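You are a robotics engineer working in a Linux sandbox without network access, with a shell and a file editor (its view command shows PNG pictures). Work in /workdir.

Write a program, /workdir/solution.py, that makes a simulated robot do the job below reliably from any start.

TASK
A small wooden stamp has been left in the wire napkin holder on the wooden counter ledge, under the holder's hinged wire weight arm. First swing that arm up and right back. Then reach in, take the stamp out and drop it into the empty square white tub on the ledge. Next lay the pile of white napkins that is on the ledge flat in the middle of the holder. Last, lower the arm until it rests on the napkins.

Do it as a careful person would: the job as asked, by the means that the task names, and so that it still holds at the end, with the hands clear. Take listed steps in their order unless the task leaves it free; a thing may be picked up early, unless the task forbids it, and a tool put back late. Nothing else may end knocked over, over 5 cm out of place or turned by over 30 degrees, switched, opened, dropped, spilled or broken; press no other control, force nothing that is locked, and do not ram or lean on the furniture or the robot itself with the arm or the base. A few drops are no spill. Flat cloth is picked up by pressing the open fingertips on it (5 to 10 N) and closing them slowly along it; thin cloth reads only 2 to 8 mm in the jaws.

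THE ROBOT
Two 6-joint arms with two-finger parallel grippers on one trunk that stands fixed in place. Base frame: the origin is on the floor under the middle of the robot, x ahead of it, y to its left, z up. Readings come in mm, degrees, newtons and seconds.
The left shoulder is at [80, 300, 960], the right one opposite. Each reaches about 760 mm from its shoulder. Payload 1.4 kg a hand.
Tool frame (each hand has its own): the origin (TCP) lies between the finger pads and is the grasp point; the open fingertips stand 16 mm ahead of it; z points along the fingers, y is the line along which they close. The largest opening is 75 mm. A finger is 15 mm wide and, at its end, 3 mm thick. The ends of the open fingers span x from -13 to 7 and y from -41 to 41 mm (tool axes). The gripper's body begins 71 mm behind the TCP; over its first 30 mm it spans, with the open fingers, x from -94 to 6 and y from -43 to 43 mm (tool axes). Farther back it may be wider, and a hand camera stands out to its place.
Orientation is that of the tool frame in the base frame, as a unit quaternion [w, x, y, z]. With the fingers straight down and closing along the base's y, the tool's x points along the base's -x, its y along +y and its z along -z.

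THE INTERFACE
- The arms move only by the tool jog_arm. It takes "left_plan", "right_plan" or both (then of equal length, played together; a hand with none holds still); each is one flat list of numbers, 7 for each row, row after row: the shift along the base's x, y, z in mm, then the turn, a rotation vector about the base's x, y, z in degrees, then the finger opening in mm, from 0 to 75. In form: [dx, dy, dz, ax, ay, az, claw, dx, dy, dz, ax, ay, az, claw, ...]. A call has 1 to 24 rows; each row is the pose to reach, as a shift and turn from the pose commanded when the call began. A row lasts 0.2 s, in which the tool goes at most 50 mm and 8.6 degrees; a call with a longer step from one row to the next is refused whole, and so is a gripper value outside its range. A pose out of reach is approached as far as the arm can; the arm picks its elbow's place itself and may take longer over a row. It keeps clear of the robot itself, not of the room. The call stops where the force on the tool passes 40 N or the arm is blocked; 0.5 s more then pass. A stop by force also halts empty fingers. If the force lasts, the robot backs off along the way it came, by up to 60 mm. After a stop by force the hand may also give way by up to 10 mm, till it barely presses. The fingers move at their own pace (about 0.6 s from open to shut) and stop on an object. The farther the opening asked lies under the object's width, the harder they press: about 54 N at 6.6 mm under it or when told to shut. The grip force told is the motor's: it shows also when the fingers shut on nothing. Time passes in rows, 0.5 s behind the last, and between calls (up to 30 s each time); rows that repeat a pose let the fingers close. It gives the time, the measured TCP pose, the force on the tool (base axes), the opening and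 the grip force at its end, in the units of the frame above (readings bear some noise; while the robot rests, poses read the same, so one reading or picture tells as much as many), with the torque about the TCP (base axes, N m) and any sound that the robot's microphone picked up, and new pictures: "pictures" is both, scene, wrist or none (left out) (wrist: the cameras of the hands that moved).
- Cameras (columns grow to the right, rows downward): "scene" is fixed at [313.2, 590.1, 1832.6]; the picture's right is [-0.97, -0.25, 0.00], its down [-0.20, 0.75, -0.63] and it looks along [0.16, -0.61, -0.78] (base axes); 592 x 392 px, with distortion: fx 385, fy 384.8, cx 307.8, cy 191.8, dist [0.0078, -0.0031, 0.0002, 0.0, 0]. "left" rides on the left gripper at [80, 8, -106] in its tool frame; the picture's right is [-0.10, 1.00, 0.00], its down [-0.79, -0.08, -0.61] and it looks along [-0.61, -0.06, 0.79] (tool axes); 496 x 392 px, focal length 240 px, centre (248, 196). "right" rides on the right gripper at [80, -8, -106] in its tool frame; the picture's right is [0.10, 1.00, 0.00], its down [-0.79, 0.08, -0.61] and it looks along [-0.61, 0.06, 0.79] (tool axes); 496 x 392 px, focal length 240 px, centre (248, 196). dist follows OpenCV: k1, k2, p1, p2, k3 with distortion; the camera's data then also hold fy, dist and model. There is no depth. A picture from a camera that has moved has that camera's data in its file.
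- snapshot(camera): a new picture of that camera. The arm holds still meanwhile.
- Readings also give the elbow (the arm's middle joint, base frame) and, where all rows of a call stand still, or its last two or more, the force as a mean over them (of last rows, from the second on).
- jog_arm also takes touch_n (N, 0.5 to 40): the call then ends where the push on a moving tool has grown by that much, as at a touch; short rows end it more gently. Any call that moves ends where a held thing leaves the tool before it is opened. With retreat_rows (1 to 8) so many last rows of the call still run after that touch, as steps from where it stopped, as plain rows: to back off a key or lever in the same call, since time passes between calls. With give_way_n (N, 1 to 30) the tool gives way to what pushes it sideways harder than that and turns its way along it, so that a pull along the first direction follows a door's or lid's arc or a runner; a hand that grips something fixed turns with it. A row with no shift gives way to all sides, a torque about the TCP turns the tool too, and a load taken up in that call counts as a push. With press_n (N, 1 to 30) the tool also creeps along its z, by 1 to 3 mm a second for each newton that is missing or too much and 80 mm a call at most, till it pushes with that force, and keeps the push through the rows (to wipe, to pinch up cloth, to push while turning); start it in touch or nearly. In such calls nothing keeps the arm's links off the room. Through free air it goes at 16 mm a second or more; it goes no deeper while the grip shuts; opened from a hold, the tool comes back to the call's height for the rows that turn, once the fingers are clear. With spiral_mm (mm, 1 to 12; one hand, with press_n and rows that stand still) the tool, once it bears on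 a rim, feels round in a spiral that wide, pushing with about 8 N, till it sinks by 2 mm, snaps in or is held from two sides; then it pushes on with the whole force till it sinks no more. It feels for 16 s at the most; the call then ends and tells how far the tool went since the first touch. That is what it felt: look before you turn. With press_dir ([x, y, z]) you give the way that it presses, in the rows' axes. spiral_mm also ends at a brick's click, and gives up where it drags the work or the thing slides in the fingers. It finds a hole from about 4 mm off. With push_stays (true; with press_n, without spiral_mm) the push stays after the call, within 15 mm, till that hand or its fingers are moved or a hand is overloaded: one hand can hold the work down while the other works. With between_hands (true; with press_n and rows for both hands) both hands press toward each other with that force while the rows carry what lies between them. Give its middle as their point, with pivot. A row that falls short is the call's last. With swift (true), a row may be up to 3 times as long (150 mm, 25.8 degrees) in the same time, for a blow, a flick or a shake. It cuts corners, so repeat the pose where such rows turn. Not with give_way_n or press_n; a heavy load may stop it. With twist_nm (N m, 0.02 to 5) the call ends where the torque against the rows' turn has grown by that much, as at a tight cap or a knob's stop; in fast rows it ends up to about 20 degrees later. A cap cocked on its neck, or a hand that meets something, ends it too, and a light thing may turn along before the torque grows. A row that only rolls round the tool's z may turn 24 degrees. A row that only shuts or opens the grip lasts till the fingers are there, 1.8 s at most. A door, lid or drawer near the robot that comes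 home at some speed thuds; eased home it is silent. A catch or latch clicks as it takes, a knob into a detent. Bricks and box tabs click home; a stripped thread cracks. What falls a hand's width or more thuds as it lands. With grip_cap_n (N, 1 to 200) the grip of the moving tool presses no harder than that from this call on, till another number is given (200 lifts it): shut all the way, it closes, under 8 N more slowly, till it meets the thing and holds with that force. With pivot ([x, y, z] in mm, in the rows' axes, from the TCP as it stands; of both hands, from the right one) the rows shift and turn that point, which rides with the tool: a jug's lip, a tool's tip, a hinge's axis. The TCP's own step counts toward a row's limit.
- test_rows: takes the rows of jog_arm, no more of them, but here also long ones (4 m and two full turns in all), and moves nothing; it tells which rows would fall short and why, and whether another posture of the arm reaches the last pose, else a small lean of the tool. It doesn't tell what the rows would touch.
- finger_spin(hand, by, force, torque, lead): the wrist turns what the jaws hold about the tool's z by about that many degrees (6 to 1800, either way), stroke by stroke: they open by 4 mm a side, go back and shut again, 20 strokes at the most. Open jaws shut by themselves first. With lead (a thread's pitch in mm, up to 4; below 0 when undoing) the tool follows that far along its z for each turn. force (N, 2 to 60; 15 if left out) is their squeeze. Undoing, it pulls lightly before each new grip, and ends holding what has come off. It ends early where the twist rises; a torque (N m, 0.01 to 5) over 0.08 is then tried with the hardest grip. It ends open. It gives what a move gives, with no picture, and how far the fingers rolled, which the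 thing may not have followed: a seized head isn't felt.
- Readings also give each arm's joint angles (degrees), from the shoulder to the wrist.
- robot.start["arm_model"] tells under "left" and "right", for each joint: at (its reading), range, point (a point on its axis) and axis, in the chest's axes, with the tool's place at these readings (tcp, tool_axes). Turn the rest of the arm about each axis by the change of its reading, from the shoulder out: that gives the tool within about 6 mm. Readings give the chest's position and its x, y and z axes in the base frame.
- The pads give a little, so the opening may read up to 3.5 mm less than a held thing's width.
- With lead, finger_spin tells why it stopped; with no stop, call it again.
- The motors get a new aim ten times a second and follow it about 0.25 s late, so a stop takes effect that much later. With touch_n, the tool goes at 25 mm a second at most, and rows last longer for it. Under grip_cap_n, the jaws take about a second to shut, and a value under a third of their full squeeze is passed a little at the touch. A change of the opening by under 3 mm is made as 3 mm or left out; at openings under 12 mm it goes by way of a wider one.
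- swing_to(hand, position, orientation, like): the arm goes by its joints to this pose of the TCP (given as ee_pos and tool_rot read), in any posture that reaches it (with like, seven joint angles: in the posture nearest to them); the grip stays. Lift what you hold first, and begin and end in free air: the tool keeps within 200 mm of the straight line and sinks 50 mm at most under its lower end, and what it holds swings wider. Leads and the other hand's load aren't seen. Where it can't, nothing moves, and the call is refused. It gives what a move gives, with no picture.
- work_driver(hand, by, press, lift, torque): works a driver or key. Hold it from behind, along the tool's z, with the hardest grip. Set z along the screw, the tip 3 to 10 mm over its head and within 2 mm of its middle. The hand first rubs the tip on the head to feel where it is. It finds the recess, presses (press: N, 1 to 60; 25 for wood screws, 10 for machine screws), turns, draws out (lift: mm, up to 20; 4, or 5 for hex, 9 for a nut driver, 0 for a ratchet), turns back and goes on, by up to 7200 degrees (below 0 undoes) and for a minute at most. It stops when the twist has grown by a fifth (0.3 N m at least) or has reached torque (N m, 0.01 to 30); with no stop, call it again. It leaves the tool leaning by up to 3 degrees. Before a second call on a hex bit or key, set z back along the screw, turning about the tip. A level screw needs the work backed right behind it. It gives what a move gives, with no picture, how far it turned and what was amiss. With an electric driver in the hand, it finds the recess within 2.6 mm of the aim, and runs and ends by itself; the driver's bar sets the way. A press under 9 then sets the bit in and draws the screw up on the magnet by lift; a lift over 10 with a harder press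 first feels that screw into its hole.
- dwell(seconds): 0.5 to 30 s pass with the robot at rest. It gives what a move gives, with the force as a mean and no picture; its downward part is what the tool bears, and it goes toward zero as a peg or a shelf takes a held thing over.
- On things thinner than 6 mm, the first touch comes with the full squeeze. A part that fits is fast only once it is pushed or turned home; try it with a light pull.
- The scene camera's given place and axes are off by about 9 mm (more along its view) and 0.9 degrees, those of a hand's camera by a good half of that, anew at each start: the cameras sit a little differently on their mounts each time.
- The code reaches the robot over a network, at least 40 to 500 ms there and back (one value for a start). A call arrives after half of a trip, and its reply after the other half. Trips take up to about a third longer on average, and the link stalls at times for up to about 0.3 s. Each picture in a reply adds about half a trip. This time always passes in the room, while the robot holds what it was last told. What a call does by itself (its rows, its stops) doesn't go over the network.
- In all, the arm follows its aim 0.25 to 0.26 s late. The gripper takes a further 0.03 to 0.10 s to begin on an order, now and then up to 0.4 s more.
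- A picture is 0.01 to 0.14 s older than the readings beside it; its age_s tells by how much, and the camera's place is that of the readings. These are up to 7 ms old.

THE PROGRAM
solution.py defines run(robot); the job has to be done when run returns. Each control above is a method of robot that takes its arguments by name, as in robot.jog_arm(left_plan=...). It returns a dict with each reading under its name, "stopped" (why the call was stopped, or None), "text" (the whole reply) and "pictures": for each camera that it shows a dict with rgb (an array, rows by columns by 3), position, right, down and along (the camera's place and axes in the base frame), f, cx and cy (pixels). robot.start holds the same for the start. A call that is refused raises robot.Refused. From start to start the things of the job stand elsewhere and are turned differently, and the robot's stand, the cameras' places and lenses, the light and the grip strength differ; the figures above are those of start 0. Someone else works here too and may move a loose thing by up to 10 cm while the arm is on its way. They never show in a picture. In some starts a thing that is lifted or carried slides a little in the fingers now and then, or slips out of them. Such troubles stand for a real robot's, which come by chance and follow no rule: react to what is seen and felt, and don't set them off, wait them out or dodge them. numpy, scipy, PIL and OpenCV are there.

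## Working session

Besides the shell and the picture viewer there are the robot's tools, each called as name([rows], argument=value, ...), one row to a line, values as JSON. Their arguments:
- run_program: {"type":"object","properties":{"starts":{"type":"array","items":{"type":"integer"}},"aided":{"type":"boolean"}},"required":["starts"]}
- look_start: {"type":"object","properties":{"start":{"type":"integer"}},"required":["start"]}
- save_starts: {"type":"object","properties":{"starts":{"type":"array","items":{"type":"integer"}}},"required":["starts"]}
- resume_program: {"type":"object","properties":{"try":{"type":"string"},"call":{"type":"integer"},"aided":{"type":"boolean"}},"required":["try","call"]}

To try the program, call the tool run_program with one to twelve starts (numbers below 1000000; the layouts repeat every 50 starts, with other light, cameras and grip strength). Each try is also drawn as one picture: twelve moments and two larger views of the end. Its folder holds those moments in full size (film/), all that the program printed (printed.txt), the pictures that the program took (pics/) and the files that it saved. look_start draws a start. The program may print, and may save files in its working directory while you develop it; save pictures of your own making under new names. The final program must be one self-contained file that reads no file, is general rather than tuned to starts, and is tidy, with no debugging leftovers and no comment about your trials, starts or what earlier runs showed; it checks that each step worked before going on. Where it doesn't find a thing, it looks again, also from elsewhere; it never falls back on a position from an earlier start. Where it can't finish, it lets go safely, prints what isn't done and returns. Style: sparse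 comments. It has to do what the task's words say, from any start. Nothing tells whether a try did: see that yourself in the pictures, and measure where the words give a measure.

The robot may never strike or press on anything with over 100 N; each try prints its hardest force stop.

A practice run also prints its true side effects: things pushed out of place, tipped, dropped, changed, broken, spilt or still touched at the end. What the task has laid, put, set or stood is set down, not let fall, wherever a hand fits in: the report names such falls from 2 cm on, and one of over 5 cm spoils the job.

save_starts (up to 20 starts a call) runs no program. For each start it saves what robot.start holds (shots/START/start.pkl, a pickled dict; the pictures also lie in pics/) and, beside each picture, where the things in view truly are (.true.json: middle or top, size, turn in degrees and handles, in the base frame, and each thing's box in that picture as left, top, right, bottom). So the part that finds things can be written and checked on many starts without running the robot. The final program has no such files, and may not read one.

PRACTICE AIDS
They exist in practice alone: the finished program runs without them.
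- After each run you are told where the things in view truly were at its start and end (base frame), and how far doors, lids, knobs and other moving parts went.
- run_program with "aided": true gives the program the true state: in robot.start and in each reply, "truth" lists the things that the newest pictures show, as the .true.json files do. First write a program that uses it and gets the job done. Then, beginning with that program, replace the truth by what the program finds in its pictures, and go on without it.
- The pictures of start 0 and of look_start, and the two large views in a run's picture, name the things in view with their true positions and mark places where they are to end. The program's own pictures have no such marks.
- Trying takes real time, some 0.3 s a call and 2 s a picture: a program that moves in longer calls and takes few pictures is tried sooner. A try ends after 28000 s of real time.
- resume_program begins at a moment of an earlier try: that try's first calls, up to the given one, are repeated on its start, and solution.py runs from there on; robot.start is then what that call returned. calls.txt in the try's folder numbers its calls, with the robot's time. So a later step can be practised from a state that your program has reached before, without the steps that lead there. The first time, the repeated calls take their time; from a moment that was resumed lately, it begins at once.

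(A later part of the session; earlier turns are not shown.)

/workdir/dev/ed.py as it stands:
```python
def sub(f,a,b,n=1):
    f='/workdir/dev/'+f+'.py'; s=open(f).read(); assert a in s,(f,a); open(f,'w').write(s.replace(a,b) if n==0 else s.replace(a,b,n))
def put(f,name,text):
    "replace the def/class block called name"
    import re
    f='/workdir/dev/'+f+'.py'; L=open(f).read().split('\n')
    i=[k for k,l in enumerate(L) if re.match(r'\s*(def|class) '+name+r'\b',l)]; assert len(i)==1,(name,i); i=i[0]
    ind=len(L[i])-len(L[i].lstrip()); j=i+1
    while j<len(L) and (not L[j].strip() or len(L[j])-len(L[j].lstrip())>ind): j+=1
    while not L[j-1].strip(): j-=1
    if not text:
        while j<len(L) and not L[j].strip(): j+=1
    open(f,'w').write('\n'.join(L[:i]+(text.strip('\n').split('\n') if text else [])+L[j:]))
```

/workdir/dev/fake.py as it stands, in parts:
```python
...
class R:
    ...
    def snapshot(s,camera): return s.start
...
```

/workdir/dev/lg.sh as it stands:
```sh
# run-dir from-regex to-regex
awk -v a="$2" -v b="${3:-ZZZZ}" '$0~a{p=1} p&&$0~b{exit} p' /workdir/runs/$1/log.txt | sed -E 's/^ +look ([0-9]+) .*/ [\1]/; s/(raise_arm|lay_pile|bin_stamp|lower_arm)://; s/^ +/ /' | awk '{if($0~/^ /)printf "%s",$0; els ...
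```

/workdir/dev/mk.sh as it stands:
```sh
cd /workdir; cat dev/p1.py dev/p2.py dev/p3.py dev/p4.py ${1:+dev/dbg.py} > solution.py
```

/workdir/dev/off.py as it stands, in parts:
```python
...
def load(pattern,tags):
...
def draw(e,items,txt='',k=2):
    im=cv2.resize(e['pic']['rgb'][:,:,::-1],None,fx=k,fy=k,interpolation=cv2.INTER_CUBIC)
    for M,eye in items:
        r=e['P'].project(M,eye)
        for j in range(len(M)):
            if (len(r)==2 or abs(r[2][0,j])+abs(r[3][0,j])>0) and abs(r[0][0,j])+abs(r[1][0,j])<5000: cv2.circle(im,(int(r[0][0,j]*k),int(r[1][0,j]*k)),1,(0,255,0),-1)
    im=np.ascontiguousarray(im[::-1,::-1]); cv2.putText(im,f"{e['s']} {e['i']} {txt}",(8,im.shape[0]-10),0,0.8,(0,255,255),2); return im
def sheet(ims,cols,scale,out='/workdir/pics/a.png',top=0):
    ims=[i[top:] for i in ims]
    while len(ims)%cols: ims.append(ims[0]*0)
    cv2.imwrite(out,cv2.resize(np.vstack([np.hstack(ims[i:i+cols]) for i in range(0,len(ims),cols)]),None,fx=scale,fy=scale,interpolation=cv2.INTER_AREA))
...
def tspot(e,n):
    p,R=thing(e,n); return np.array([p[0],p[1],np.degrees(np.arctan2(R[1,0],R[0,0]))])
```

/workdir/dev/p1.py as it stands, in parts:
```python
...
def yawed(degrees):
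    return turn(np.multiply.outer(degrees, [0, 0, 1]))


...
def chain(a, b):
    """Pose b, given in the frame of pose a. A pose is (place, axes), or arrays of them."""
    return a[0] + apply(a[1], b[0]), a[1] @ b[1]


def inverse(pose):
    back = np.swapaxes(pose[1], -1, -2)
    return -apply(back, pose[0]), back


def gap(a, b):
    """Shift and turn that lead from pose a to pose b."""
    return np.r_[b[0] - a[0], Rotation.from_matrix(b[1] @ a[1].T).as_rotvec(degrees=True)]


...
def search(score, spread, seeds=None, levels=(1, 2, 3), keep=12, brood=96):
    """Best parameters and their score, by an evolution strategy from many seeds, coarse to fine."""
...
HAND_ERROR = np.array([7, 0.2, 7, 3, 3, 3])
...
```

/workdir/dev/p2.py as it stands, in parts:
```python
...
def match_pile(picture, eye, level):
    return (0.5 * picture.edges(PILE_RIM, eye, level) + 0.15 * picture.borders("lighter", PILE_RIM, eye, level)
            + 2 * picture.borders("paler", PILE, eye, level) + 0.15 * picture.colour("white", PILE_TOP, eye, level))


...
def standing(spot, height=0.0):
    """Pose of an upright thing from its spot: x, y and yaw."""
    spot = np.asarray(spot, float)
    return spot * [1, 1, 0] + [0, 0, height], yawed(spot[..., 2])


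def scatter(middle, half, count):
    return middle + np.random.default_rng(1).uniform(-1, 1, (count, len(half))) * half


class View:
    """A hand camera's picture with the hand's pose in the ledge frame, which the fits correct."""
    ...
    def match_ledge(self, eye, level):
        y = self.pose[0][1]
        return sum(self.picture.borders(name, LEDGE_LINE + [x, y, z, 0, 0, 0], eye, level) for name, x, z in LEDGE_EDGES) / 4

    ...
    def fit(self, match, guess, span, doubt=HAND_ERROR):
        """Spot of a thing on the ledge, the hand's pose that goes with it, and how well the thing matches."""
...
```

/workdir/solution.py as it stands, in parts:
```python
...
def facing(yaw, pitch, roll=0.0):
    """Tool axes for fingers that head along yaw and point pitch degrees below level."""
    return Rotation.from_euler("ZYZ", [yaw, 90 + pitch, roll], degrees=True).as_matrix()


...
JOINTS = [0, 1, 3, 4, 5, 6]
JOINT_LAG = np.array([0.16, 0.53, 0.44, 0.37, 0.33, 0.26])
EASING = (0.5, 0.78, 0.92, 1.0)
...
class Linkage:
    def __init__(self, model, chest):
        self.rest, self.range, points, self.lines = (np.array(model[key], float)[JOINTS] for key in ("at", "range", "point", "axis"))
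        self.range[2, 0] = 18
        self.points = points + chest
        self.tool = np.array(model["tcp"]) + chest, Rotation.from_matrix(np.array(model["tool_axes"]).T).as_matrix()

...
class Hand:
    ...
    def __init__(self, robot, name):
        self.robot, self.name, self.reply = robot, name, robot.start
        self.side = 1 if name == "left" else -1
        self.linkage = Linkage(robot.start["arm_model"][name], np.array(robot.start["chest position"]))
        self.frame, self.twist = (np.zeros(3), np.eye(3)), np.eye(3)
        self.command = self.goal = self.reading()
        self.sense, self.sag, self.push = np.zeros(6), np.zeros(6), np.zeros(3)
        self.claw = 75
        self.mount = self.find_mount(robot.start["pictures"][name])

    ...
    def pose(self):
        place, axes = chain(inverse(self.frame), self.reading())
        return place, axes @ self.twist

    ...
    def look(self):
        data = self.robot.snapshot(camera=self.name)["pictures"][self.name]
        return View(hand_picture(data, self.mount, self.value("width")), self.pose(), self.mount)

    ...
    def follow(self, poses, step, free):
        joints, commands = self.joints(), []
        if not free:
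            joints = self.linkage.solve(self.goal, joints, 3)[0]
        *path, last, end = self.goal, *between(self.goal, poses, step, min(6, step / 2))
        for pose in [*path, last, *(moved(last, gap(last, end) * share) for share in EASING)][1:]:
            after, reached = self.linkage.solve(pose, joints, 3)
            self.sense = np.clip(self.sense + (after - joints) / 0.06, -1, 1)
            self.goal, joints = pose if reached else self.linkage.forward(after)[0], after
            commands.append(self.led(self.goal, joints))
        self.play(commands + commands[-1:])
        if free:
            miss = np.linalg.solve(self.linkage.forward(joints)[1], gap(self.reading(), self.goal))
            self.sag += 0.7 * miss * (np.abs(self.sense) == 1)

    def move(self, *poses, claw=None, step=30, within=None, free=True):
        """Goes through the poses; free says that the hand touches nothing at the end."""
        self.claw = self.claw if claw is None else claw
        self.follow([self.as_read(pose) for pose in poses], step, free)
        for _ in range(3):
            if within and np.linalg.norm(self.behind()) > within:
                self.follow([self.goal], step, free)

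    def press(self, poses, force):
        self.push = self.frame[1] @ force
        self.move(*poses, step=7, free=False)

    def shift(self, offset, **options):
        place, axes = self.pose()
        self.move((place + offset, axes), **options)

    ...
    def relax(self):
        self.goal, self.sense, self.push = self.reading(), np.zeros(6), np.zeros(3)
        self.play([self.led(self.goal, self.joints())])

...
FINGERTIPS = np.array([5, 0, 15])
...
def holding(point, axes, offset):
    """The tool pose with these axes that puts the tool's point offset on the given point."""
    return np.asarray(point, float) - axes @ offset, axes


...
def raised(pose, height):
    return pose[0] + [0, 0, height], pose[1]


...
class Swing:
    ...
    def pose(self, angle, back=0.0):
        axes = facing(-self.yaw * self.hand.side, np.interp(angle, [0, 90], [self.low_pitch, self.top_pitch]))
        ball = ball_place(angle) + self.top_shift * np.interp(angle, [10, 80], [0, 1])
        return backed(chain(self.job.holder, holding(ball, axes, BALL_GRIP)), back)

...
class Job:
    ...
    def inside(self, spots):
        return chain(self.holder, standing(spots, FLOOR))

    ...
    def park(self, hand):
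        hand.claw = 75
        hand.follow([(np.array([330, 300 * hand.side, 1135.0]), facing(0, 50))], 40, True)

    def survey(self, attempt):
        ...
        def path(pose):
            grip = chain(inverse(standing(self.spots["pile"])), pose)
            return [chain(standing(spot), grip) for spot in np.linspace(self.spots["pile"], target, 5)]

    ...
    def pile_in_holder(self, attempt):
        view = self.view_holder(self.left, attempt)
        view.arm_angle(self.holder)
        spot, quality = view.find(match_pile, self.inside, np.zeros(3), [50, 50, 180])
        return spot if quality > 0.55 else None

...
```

View /workdir/pics/a.png

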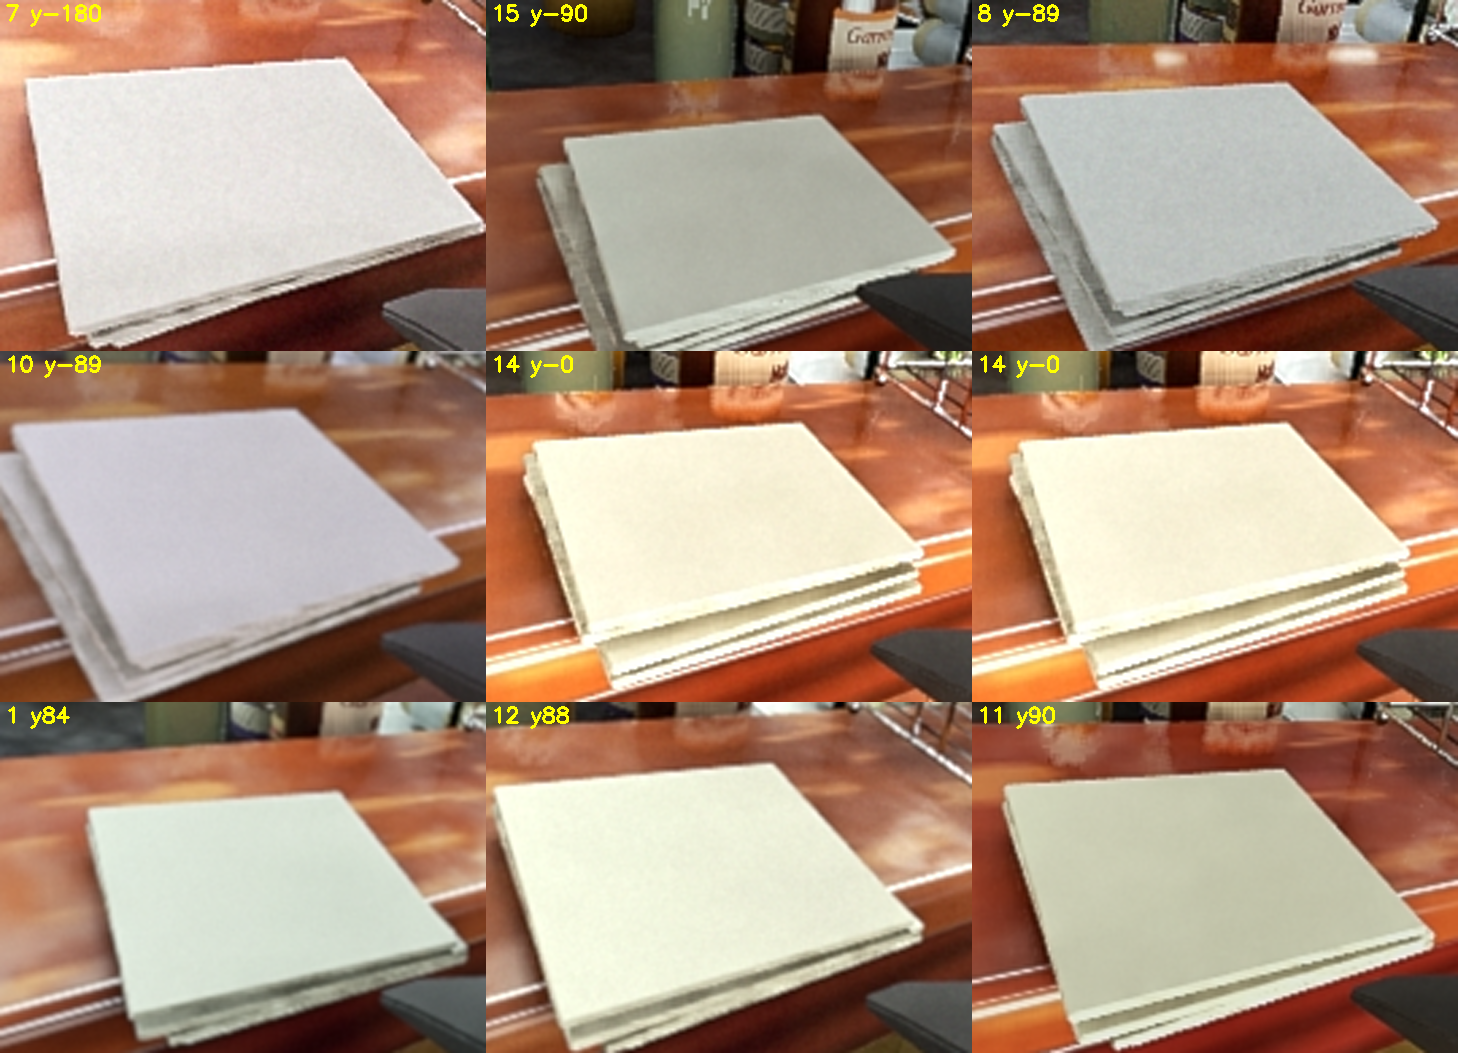

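```bash
cd /workdir && export OMP_NUM_THREADS=1; cat > dev/c22.py <<'EOF'
from off import *
from multiprocessing import Pool
cv2.setNumThreads(1)
D=load('016*',lambda t,i:'take_pile' in t or 'slide_to_edge' in t or t.startswith('lay_pile:3/'))
def one(i):
    e=D[i]; v=View(e['P'],e['belief'],e['mt']); T=tspot(e,'napkin pile'); g=e['spots']['pile']
    sp,ps,q=v.fit(match_pile,g,[70,200,180]); rough=np.r_[gap(v.pose,ps),sp]
    def score(x,level):
        eye=v.eye(x)
        return match_pile(v.picture,chain(inverse(standing(x[:,6:])),eye),level)+v.match_ledge(eye,level)-0.004*((x[:,:6]/HAND_ERROR)**2).sum(1)
    out=[]; k0=round((T[2]-sp[2])/90)
    for k in range(4):
        r=rough.copy(); r[8]+=90*(k+k0); r[6:8]+=7.4*(yawed(rough[8])-yawed(r[8]))[:2,0]
        out.append(search(score,[6,.3,6,1.5,1.5,1.5,9,9,6],scatter(r,[2,0,2,0,0,0,4,4,3],600),keep=2))
    return e['s'],e['i'],T,out
with Pool(2) as p: R=p.map(one,range(len(D)))
pickle.dump(R,open('pile4.pkl','wb'))
for s in sorted({r[0] for r in R}):
    print(s,*['%d:%s'%(r[2][2],','.join('%.0f'%(100*(o[1]-r[3][0][1])) for o in r[3][1:])) for r in R if r[0]==s])
EOF
cd dev && time python c22.py
```

```text
1 78:-15,-5,-15 78:-24,-5,-15 78:-20,0,-11 83:-22,-0,-12 83:-21,-0,-12 83:-22,-1,-12 83:-23,-0,-13 83:-20,-1,-12 83:-22,-1,-12 84:-20,-0,-14 84:-20,2,-10 84:-20,2,-11 84:-18,-11,-17
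7 -157:-22,-21,-24 -157:-31,-14,-22 -157:-13,-3,-13 176:-9,-8,-9 176:-5,-2,-5 -179:-22,-12,-15 -179:-28,-13,-16
8 -105:-25,-10,-20 -105:-5,-11,-14 -105:-5,-3,-17 -89:-8,-6,-16 -89:-6,-3,-17 -89:-11,-2,-15 -89:-6,-5,-15 -89:-10,-1,-16 -89:-19,-8,-16
10 -73:-9,-9,-13 -73:-17,-11,-11 -73:-7,-9,-4 -87:-9,-9,-19 -87:-10,-10,-17 -87:-3,-3,-11 -88:-11,-5,-20 -88:-18,-9,-26
11 50:-16,0,-12 50:-20,-1,-18 50:-19,-0,-8 83:-21,-2,-9 83:-25,-7,-12 83:-18,-4,-9 89:-23,-4,-10 89:-19,-14,-12
12 46:-20,-12,-18 46:-23,-4,-27 47:-11,-0,-6 47:-17,3,-11 47:-19,1,-9 78:-20,-5,-11 78:-18,-2,-8 88:-19,-4,-15 88:-20,-11,-13
14 -39:-4,-6,-1 -39:-8,-3,5 -39:-16,-7,-6 -12:-9,-9,-10 -12:-8,-14,-8 0:-6,-15,-10 0:1,-11,-10
15 -79:-8,-8,1 -79:-6,-3,-7 -79:-2,-1,-9 -90:-11,-2,-19 -90:-3,-7,-14 -90:-9,-3,-20 -90:-16,-5,-17
real	0m54.938s
user	1m39.749s
sys	0m1.596s
```

```bash
cd /workdir && sh dev/lg.sh 016_start1 'slide_to_edge' 'take_pile' | sed -E 's/err \([^)]*\)//g; s/4\/slide_to_edge//; s/ w[0-9.]+//' | grep -v 'relax\|drag:29\|drag:3[0-9]' | cut -c1-170 | sed -n 1,34p
```

```text
L :8/approach:4 (-83 378 89) p58 lag (-0.6 0.1 1.0) [16] fit pile (-39 375 78)  q 0.92
L :16/drag:18 (-38 375 62) p60 lag (0.8 0.2 -0.4) [17] fit pile (-39 373 78)  q 0.85
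L :16/drag:23 (-36 375 39) p60 lag (-1.1 -1.0 0.4) TRUE pile (-38 291 7.0) y78 t0
L :16/drag:24 (-39 375 31) p61 lag (1.9 -1.0 0.4) TRUE pile (-49 294 7.0) y83 t0
L :16/drag:26 (-56 377 29) p59 lag (-3.2 -0.5 1.8) TRUE pile (-49 294 8.0) y83 t0
L :16/drag:28 (-54 376 32) p59 lag (-2.0 1.2 -2.2)
L :8/approach:4 (-103 375 88) p58 lag (-0.8 0.1 2.1) [18] fit pile (-49 376 83)  q 0.89
L :16/drag:18 (-50 375 63) p60 lag (2.3 0.9 -1.3) [19] fit pile (-50 375 83)  q 0.87
L :16/drag:23 (-46 376 42) p60 lag (-1.6 -0.8 -2.1) TRUE pile (-49 294 7.0) y83 t0
L :16/drag:24 (-52 375 31) p61 lag (4.2 -0.2 0.6) TRUE pile (-50 293 7.0) y83 t0
L :16/drag:26 (-59 376 30) p60 lag (-2.2 -0.4 0.9) TRUE pile (-50 293 8.0) y83 t0
L :16/drag:28 (-57 376 32) p59 lag (-1.8 0.3 -2.0)
L :8/approach:4 (-105 375 89) p58 lag (1.3 0.6 0.9) [20] fit pile (-50 375 83)  q 0.90
L :16/drag:18 (-49 376 64) p60 lag (0.6 -1.1 -2.2) [21] fit pile (-51 375 84)  q 0.89
L :16/drag:23 (-47 374 41) p60 lag (-1.9 0.4 -1.0) TRUE pile (-50 293 7.0) y83 t0
L :16/drag:24 (-51 375 31) p61 lag (2.4 0.2 0.6)
L :16/drag:26 (-57 375 30) p60 lag (-2.1 0.0 1.2) TRUE pile (-50 293 8.0) y83 t0
L :16/drag:28 (-56 375 31) p59 lag (-1.1 0.0 -1.7)
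L :8/approach:4 (-104 375 88) p58 lag (-0.4 -0.2 1.6) [22] fit pile (-50 375 83)  q 0.88
L :16/drag:18 (-49 375 62) p60 lag (0.7 0.2 -0.8) [23] fit pile (-51 375 84)  q 0.87
L :16/drag:23 (-50 376 37) p60 lag (0.1 -0.7 2.2) TRUE pile (-50 293 7.0) y83 t0
L :16/drag:24 (-52 376 31) p61 lag (3.0 -0.5 0.4) TRUE pile (-52 293 7.0) y84 t0
L :16/drag:26 (-60 376 30) p60 lag (-0.4 -0.3 1.2) TRUE pile (-52 293 8.0) y84 t0
L :16/drag:28 (-59 376 32) p60 lag (-1.3 0.0 -2.2)
L :8/approach:4 (-104 376 89) p58 lag (-0.5 -0.3 0.8) [24] fit pile (-54 371 84)  q 0.87
L :16/drag:18 (-52 372 64) p60 lag (0.1 -1.1 -2.5) [25] fit pile (-54 373 85)  q 0.88
L :16/drag:23 (-53 373 37) p60 lag (0.5 0.4 2.8)
L :16/drag:24 (-58 373 31) p61 lag (5.9 0.4 0.5) TRUE pile (-59 290 7.0) y84 t0
L :16/drag:26 (-68 368 30) p61 lag (4.9 2.3 1.2) TRUE pile (-59 290 8.0) y84 t0
L :16/drag:28 (-67 369 32) p61 lag (-0.8 -0.9 -1.9)
L :8/approach:4 (-102 371 91) p58 lag (-1.9 0.3 -0.5) [26] fit pile (-59 385 -95)  q 0.89
```

```bash
cd /workdir && cat > dev/drags.py <<'EOF'
import sys,glob,re,numpy as np
np.set_printoptions(suppress=True,precision=0)
a,b=sys.argv[2:4]
for f in sorted(glob.glob(f'/workdir/runs/{sys.argv[1]}_*/log.txt')):
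    out=[]
    for l in open(f):
        m=re.search(r'TRUE.*pile \(([^)]*)\) y(\S+)',l)
        if m: P=np.r_[np.array(m[1].split(),float),float(m[2])]
        m=re.search(r'drag:(\d+) \(([^)]*)\) p(\d+) lag \(([^)]*)\)',l)
        if m and m[1]==a: P0=P; h0=np.array(m[2].split(),float)
        if m and m[1]==b:
            h=np.array(m[2].split(),float); lag=np.array(m[4].split(),float)
            out.append(f"ask{(h+lag-h0)[:2]} hand{(h-h0)[:2]} pile{(P-P0)[[0,1,3]]} x{P[0]:.0f} p{m[3]}".replace('.','').replace('[ ','[').replace('  ',' '))
    print(f.split('start')[1].split('/')[0],' | '.join(out))
EOF
python dev/drags.py 016 24 26
```

```text
1 ask[-20  2] hand[-17  2] pile[-11  3  5] x-49 p59 | ask[-9 1] hand[-7 1] pile[-1 -1 0] x-50 p60 | ask[-8 0] hand[-6 0] pile[0 0 0] x-50 p60 | ask[-8 -0] hand[-8 0] pile[-2 0 1] x-52 p60 | ask[-5 -3] hand[-10 -5] pile[-7 -3 0] x-59 p61 | ask[-6 20] hand[-2 33] pile[0 0 0] x7 p45 | ask[-7 19] hand[-5 32] pile[0 0 0] x7 p45 | ask[-6 19] hand[-4 31] pile[0 0 0] x7 p45
10 ask[-45 -70] hand[-43 -69] pile[-32 -57 -14] x-39 p60 | ask[-17 -8] hand[-16 -9] pile[-13 -6 -1] x-52 p60
11 ask[-30 -93] hand[-30 -96] pile[-24 -96 33] x-39 p60 | ask[-20 40] hand[-18 43] pile[-18 42  6] x-57 p59
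12 ask[-30 -247] hand[-29 -253] pile[-36 -247  31] x-36 p60 | ask[-22 23] hand[-20 25] pile[-17 20 10] x-53 p60
13 
14 ask[-7 -79] hand[-3 -83] pile[-9 -79 27] x-37 p52 | ask[-20 31] hand[-17 33] pile[-16 30 12] x-53 p51
15 ask[-28 -58] hand[-25 -61] pile[-22 -62 -11] x-49 p51 | ask[-7 0] hand[-6 1] pile[-5 -1 0] x-54 p60 | ask[-10  4] hand[-12  8] pile[0 0 0] x17 p38
7 ask[-35 -77] hand[-34 -81] pile[-31 -82 334] x-30 p52 | ask[-29 25] hand[-26 27] pile[-24 26  4] x-54 p60
8 ask[-47 -75] hand[-43 -77] pile[-41 -69 16] x-47 p60 | ask[-10 -3] hand[-7 -4] pile[-4 -1 0] x-51 p59 | ask[-6 -2] hand[-3 -2] pile[0 0 0] x-51 p59
9 
```

```bash
cd /workdir && sh dev/lg.sh 016_start1 'lay_pile:10' 'FAILED' | sed -E 's/ w[0-9.]+//' | cut -c1-200 | sed -n 1,9p;  sh dev/lg.sh 016_start15 'lay_pile:7' 'lower_arm' | sed -E 's/ w[0-9.]+//' | cut -c1-200 | sed -n 1,20p; grep -n "" runs/016_start1/calls.txt | sed -n 1,3p | cut -c1-200; grep -c . runs/016_start1/calls.txt; grep -E '^[LR] |look' runs/016_start1/log.txt | grep -n 'lay_pile:16/drag:23'
```

```text
L 10/pile_in_holder:1/view_holder:3 (-113 130 134) p48 lag (-0.2 0.4 0.6) [13] fit holder (2.1 89 0.5) err (-1.6 0.0 1.4 -0.8 -0.6 -0.2) q 0.97 angle 16.00 0.43 find pile (41 39 -133) q 0.30


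L 7/approach:4 (-41 4.1 141) p12 lag (-0.8 -0.1 -1.4) [20] fit holder (5.1 4.5 0.5) err (-3.3 -0.0 -8.3 -1.2 0.7 1.0) q 0.81 TRUE pile (21 -5.0 63) y-93 t28
L 8 (-31 2.9 92) p28 lag (0.5 1.2 -0.7) TRUE pile (21 -2.9 46) y-92 t29
L 8 (-30 4.3 76) p28 lag (-0.5 -0.2 -1.6) TRUE pile (24 -3.6 45) y-92 t27
L 8 (-28 3.2 73) p27 lag (-2.9 0.9 -7.1) TRUE pile (20 -4.0 38) y-92 t18
L 8 (-28 3.4 73) p27 lag (-2.6 0.7 -6.6) TRUE pile (18.2 -1.2 28) y-94 t6
L 8 (-34 5.0 54) p28 lag (-0.1 -0.9 -1.1) TRUE pile (17.3 -2.3 22) y-94 t0
L 8 (-61 4.4 51) p28 lag (-0.9 -0.5 1.9)
L 8 (-121 34 152) p28 lag (-2.6 -0.7 1.1)
L 10/pile_in_holder:1/view_holder:3 (-111 49 135) p48 lag (0.8 -0.6 0.1) [21] fit holder (5.5 8.1 0.3) err (2.6 -0.0 0.4 -1.5 -1.5 -3.3) q 0.89 angle 17.00 0.42 find pile (10.6 -3.9 -94) q 0.86
L 16/drag:18 (-23 5.0 79) p38 lag (-0.0 -0.8 -5.4)
L 16/drag:23 (-22 5.5 50) p38 lag (-1.1 -1.3 1.0)
L 16/drag:24 (-19.4 6.0 47) p37 lag (-3.2 -1.8 -3.5) TRUE pile (17.3 -2.3 21) y-94 t0
L 16/drag:26 (-31 14.1 46) p38 lag (1.1 -4.2 0.7) TRUE pile (17.3 -2.3 22) y-94 t0
L 16/drag:28 (-28 14.9 48) p37 lag (-2.9 -0.8 -2.5)
L 16/drag:29 (-28 16.0 79) p37 lag (0.2 -1.1 -0.9)
L 10/pile_in_holder:1/view_holder:3 (-110 52 134) p48 lag (0.3 0.6 0.9) [22] fit holder (5.2 8.4 0.2) err (0.8 0.0 -3.3 -0.5 -0.4 -0.2) q 0.87 angle 17.00 0.37 find pile (10.1 -4.0 -95) q 0.86
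L 18/park:2 (-293 292 186) p47 lag (1.0 1.7 1.0)

1:1 4.3 s jog_arm
2:2 9.1 s jog_arm
3:3 9.5 s snapshot
234
138:L lay_pile:16/drag:23 (7.8 67 51) p44 lag (-1.3 0.8 0.8) w69.9
146:L lay_pile:16/drag:23 (7.9 66 49) p45 lag (-1.2 1.2 2.7) w69.9
147:L lay_pile:16/drag:23 (7.1 67 49) p45 lag (-0.4 0.5 2.8) w69.9
155:L lay_pile:16/drag:23 (6.9 71 50) p45 lag (-0.8 0.1 2.4) w69.9
```

```bash
cd /workdir && python - <<'EOF'
import sys; sys.path.insert(0,'dev')
from ed import *
sub('p3','self.range[2, 0] = 18','self.range[2, 0] = LEAST_ELBOW')
sub('p3','JOINT_LAG =','LEAST_ELBOW = 30\nJOINT_LAG =')
sub('p3','self.sag += 0.7 * miss * (np.abs(self.sense) == 1)','self.sag = np.clip(self.sag + 0.7 * miss * (np.abs(self.sense) == 1), -1.2, 1.2)')
EOF
cat > dev/mkx.sh <<'EOF'
# experiment build for resume_program: $1 defines exp(job)
cd /workdir; sh dev/mk.sh d
python - >> solution.py <<'PY'
import pickle
d=pickle.load(open('/workdir/shots/1/start.pkl','rb')); print('_AM=',repr(d['arm_model']))
PY
cat $1 >> solution.py
cat >> solution.py <<'PY'
def _run(robot):
    s=dict(robot.dwell(seconds=0.5)); s['arm_model']=robot.start.get('arm_model',_AM)
    s['pictures']={c:robot.snapshot(camera=c)['pictures'][c] for c in('left','right')}; robot.start=s
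    exp(Job(robot))
PY
EOF
cat > dev/e1.py <<'EOF'
def exp(job):
    job.survey(0); job.park(job.right); hand=job.left
    for pitch,F,claw,way in[(45,5,70,[0,1,0]),(45,10,70,[0,1,0]),(38,10,70,[-1,0,0])]:
        spot=job.pile_in_holder(0)
        if spot is None: spot=job.pile_in_holder(1)
        p=holding(raised(job.inside(spot),16)[0]+[-15,0,0],facing(0,pitch),FINGERTIPS)
        hand.move(raised(p,30),claw=claw); hand.move(raised(p,8),step=10,within=3)
        hand.press([p],[0,0,-F]); hand.look()
        hand.press([(hand.pose()[0]+18*np.array(way),p[1])],F*(0.3*np.array(way)-[0,0,1])); hand.look()
        hand.relax(); hand.shift([0,0,30],step=8)
EOF
sh dev/mkx.sh dev/e1.py; sed -n 133,139p runs/016_start1/calls.txt
```

```text
133 305.9 s jog_arm
134 308.8 s jog_arm
135 312.5 s jog_arm
136 316.9 s jog_arm
137 317.3 s snapshot
138 321.3 s jog_arm
139 323.7 s jog_arm
```

resume_program(try="016_start1", call=135, aided=true)

```text
start 1: the program ran to its end; ended at 394 s after 42 calls; force stops 0; side effects: none; picture: runs/017_start1/film.png
truly, at the start (base frame, mm): napkin weight arm middle [598.0, 106.0, 1030.0], turned to 32.1 degrees (shut 0.0, open 130.0); loyalty stamp middle [590.0, 95.0, 994.0], turned 6.0 degrees; plastic tub middle [619.0, -88.0, 996.0], turned -57.0 degrees; napkin pile middle [524.0, 392.0, 954.0], turned 84.0 degrees; wire napkin holder middle [592.0, 106.0, 991.0], turned 6.0 degrees; vinegar bottle middle [706.0, 285.0, 979.0], turned -49.0 degrees; oil bottle middle [732.0, 375.0, 943.0], turned 6.0 degrees; tip tin middle [687.0, 522.0, 913.0], turned -44.0 degrees
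truly, at the end (base frame, mm): napkin weight arm middle [676.0, 114.0, 1090.0], turned to 121.1 degrees (shut 0.0, open 130.0); plastic tub middle [614.0, -91.0, 996.0], turned -56.0 degrees; napkin pile middle [601.0, 96.0, 968.0], turned 93.0 degrees; wire napkin holder middle [593.0, 106.0, 991.0], turned 6.0 degrees; vinegar bottle middle [706.0, 285.0, 979.0], turned -49.0 degrees; salmon tin middle [789.0, 261.0, 1026.0], turned -51.0 degrees; salmon tin middle [789.0, 262.0, 987.0], turned -26.0 degrees; salmon tin middle [790.0, 262.0, 1065.0], turned -84.0 degrees; salmon tin middle [789.0, 261.0, 948.0], turned -16.0 degrees; salmon tin middle [789.0, 262.0, 1104.0], turned -1.0 degrees; salmon tin middle [789.0, 261.0, 909.0], turned -19.0 degrees; oil bottle middle [732.0, 375.0, 943.0], turned 6.0 degrees; tuna tin middle [872.0, 270.0, 1031.0], turned -98.0 degrees; tuna tin middle [873.0, 270.0, 991.0], turned -70.0 degrees; tuna tin middle [873.0, 270.0, 1071.0], turned -14.0 degrees; tuna tin middle [873.0, 270.0, 951.0], turned -6.0 degrees
truly, parts that move: napkin weight arm turns from 0 (shut) to 130 (open) degrees: 32.1 at the start, 32.1 to 121.1 on the way, 121.1 at the end
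```

```bash
cd /workdir && sh dev/lg.sh 017_start1 'pile_in_holder' 'ZZZ' | sed -E 's/ w[0-9.]+//; s/err \([^)]*\)//g' | cut -c1-170; cat > dev/c21.py <<'EOF'
from off import *
D=load('017*',lambda t,i:t=='')
sheet([draw(e,[],k=1) for e in D[:6:2]],3,1)
EOF
cd dev && python c21.py
```

```text
L pile_in_holder:1/view_holder:3 (-115 134 139) p48 lag (2.1 -1.0 -3.9) [2] fit holder (1.4 89 0.7)  q 0.81 angle 16.00 0.47 find pile (6.3 -19.5 86) q 0.81
L  (-15.7 71 78) p45 lag (1.5 -1.5 -3.9)
L  (-15.3 70 52) p45 lag (1.2 -1.0 -0.2) TRUE pile (6.1 -18.7 21) y86 t0
L  (-16.0 72 48) p45 lag (1.8 -3.2 -4.1) TRUE pile (6.1 -18.7 22) y86 t0 [3] TRUE pile (4.4 -15.5 22) y86 t0
L  (-15.9 93 47) p45 lag (-0.1 -3.0 1.2) [4]
L  (-15.7 92 49) p45 lag (-0.2 1.2 -1.8)
L  (-17.5 94 87) p45 lag (1.7 -1.7 -8.0)
L pile_in_holder:1/view_holder:3 (-115 132 137) p48 lag (0.6 -0.3 -1.8) [5] fit holder (1.6 89 0.5)  q 0.79 angle 18.00 0.37 find pile (5.0 -16.5 86) q 0.80
L  (-16.8 74 80) p45 lag (1.5 -1.0 -6.2)
L  (-17.0 74 54) p45 lag (1.8 -1.2 -2.2)
L  (-16.3 74 53) p45 lag (1.0 -0.9 -0.9) TRUE pile (4.5 -14.6 21) y86 t0
L  (-19.3 76 46) p46 lag (4.0 -3.6 -1.5) [6] TRUE pile (7.0 -9.8 21) y87 t0
L  (-10.1 109 44) p44 lag (-9.2 -15.1 1.7) [7] TRUE pile (7.0 -9.8 22) y87 t0
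L  (-7.9 107 48) p43 lag (-2.2 2.0 -4.3)
L  (-10.0 108 86) p43 lag (2.2 -1.2 -7.4)
L pile_in_holder:1/view_holder:3 (-116 134 136) p48 lag (1.9 -1.1 -0.8) [8] fit holder (1.1 88 0.5)  q 0.75 angle 16.00 0.37 find pile (7.2 -10.1 87) q 0.82
L  (-17.6 80 79) p38 lag (2.1 -2.1 -5.6)
L  (-17.6 79 54) p38 lag (2.1 -1.6 -2.7)
L  (-18.0 78 51) p39 lag (2.5 -0.7 0.5) TRUE pile (7.0 -9.8 21) y87 t0
L  (-10.5 77 40) p37 lag (-5.0 0.8 3.3) [9] TRUE pile (6.9 -10.8 21) y87 t0
L  (-26 73 39) p38 lag (-2.0 3.9 0.5) [10] TRUE pile (6.9 -10.8 22) y87 t0
L  (-24 74 44) p37 lag (-2.8 -0.6 -5.0)
L  (-25 76 73) p37 lag (1.0 -2.2 0.9)
```

View /workdir/pics/a.png

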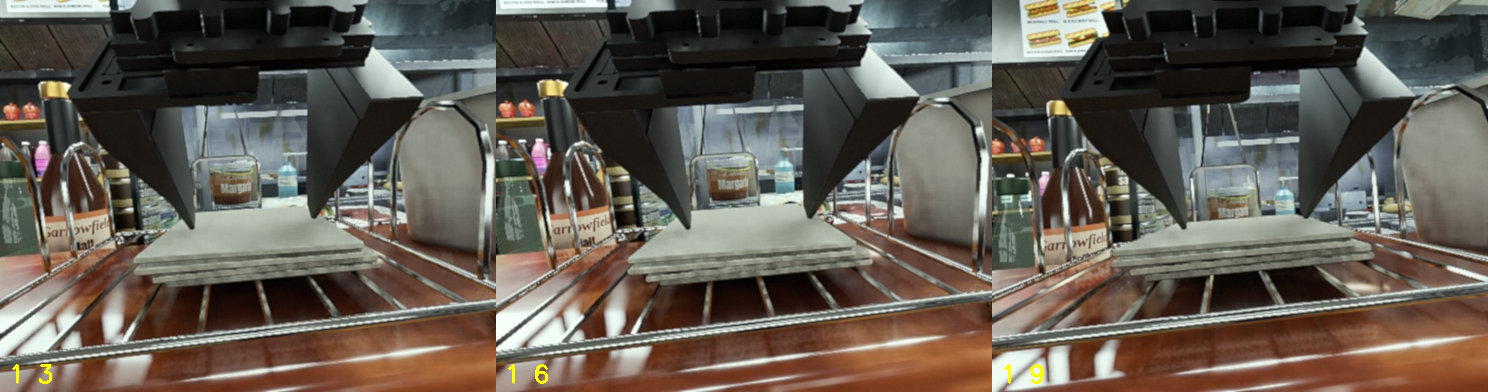

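```bash
cd /workdir && cat > dev/c21.py <<'EOF'
from off import *
D=load('016_start7',lambda t,i:'drop_stamp' in t or t.startswith('bin_stamp:2/') and i>8)[:4]+load('016_start1[02]',lambda t,i:'drop_stamp' in t)[:2]
sheet([draw(e,[],e['tag'][10:22],k=1) for e in D],3,0.8)
EOF
cd dev && python c21.py; cd ..; sh dev/lg.sh 016_start7 'drop_stamp' 'stamp_in_tub' | sed -E 's/ w[0-9.]+//; s/TRUE.*t[0-9]+//' | cut -c1-200
```

```text
R 6/drop_stamp:7/approach:4 (-36 -263 176) p42 lag (-10.9 -3.1 -0.0) [10] fit tub (76 -345 -4.1) err (6.3 -0.0 -1.4 2.0 -0.6 -0.8) q 0.53 
R 6/drop_stamp:7/approach:4 (40 -346 177) p39 lag (-1.0 0.7 -1.2) [11] fit tub (78 -238 186) err (-9.6 -0.0 -12.1 1.3 0.4 2.9) q 0.55 
R 6/drop_stamp:7/approach:4 (43 -240 174) p36 lag (-1.6 1.6 1.3) [12] fit tub (78 -242 186) err (2.3 0.0 -4.7 -2.2 -1.1 0.8) q 0.47
FAILED the right hand was stopped (out of reach)
R 6/drop_stamp:9 (45 -240 170) p35 lag (0.0 0.0 0.0) right hand out of reach, approached as far as the arm can: row 1 (row 1: the arm can't take that pose from this posture; short by 8.0 mm and 3.0 de
R withdraw:7 (44 -240 171) p35 lag (0.6 -0.4 0.2) 
R 2/view_side:2 (-140 -202 188) p50 lag (-0.5 -3.5 -9.6) [13] fit tub (-10.7 -369 -1.6) err (4.6 -0.0 11.3 0.4 -0.2 -0.9) q 0.61 
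R 6/drop_stamp:7/approach:4 (-47 -370 181) p41 lag (-1.1 0.8 -5.5) [14] fit tub (-9.9 -267 -80) err (1.1 -0.0 5.2 -1.3 1.3 -2.9) q 0.65 
R 6/drop_stamp:7/approach:4 (-46 -268 174) p42 lag (-0.4 0.0 2.0) [15] fit tub (-11.0 -265 -79) err (-1.9 0.0 1.1 -0.1 -0.4 0.3) q 0.50 
R 6/drop_stamp:9 (-12.5 -265 88) p42 lag (-0.5 -0.6 -3.0)
R 6/drop_stamp:10 (-12.5 -264 88) p42 lag (0.0 -0.4 0.2) 
R 6/drop_stamp:11 (-11.6 -264 89) p41 lag (-0.9 -0.6 -0.7)
R 6/drop_stamp:12 (-11.7 -265 161) p41 lag (-1.3 -0.6 -3.3)
```

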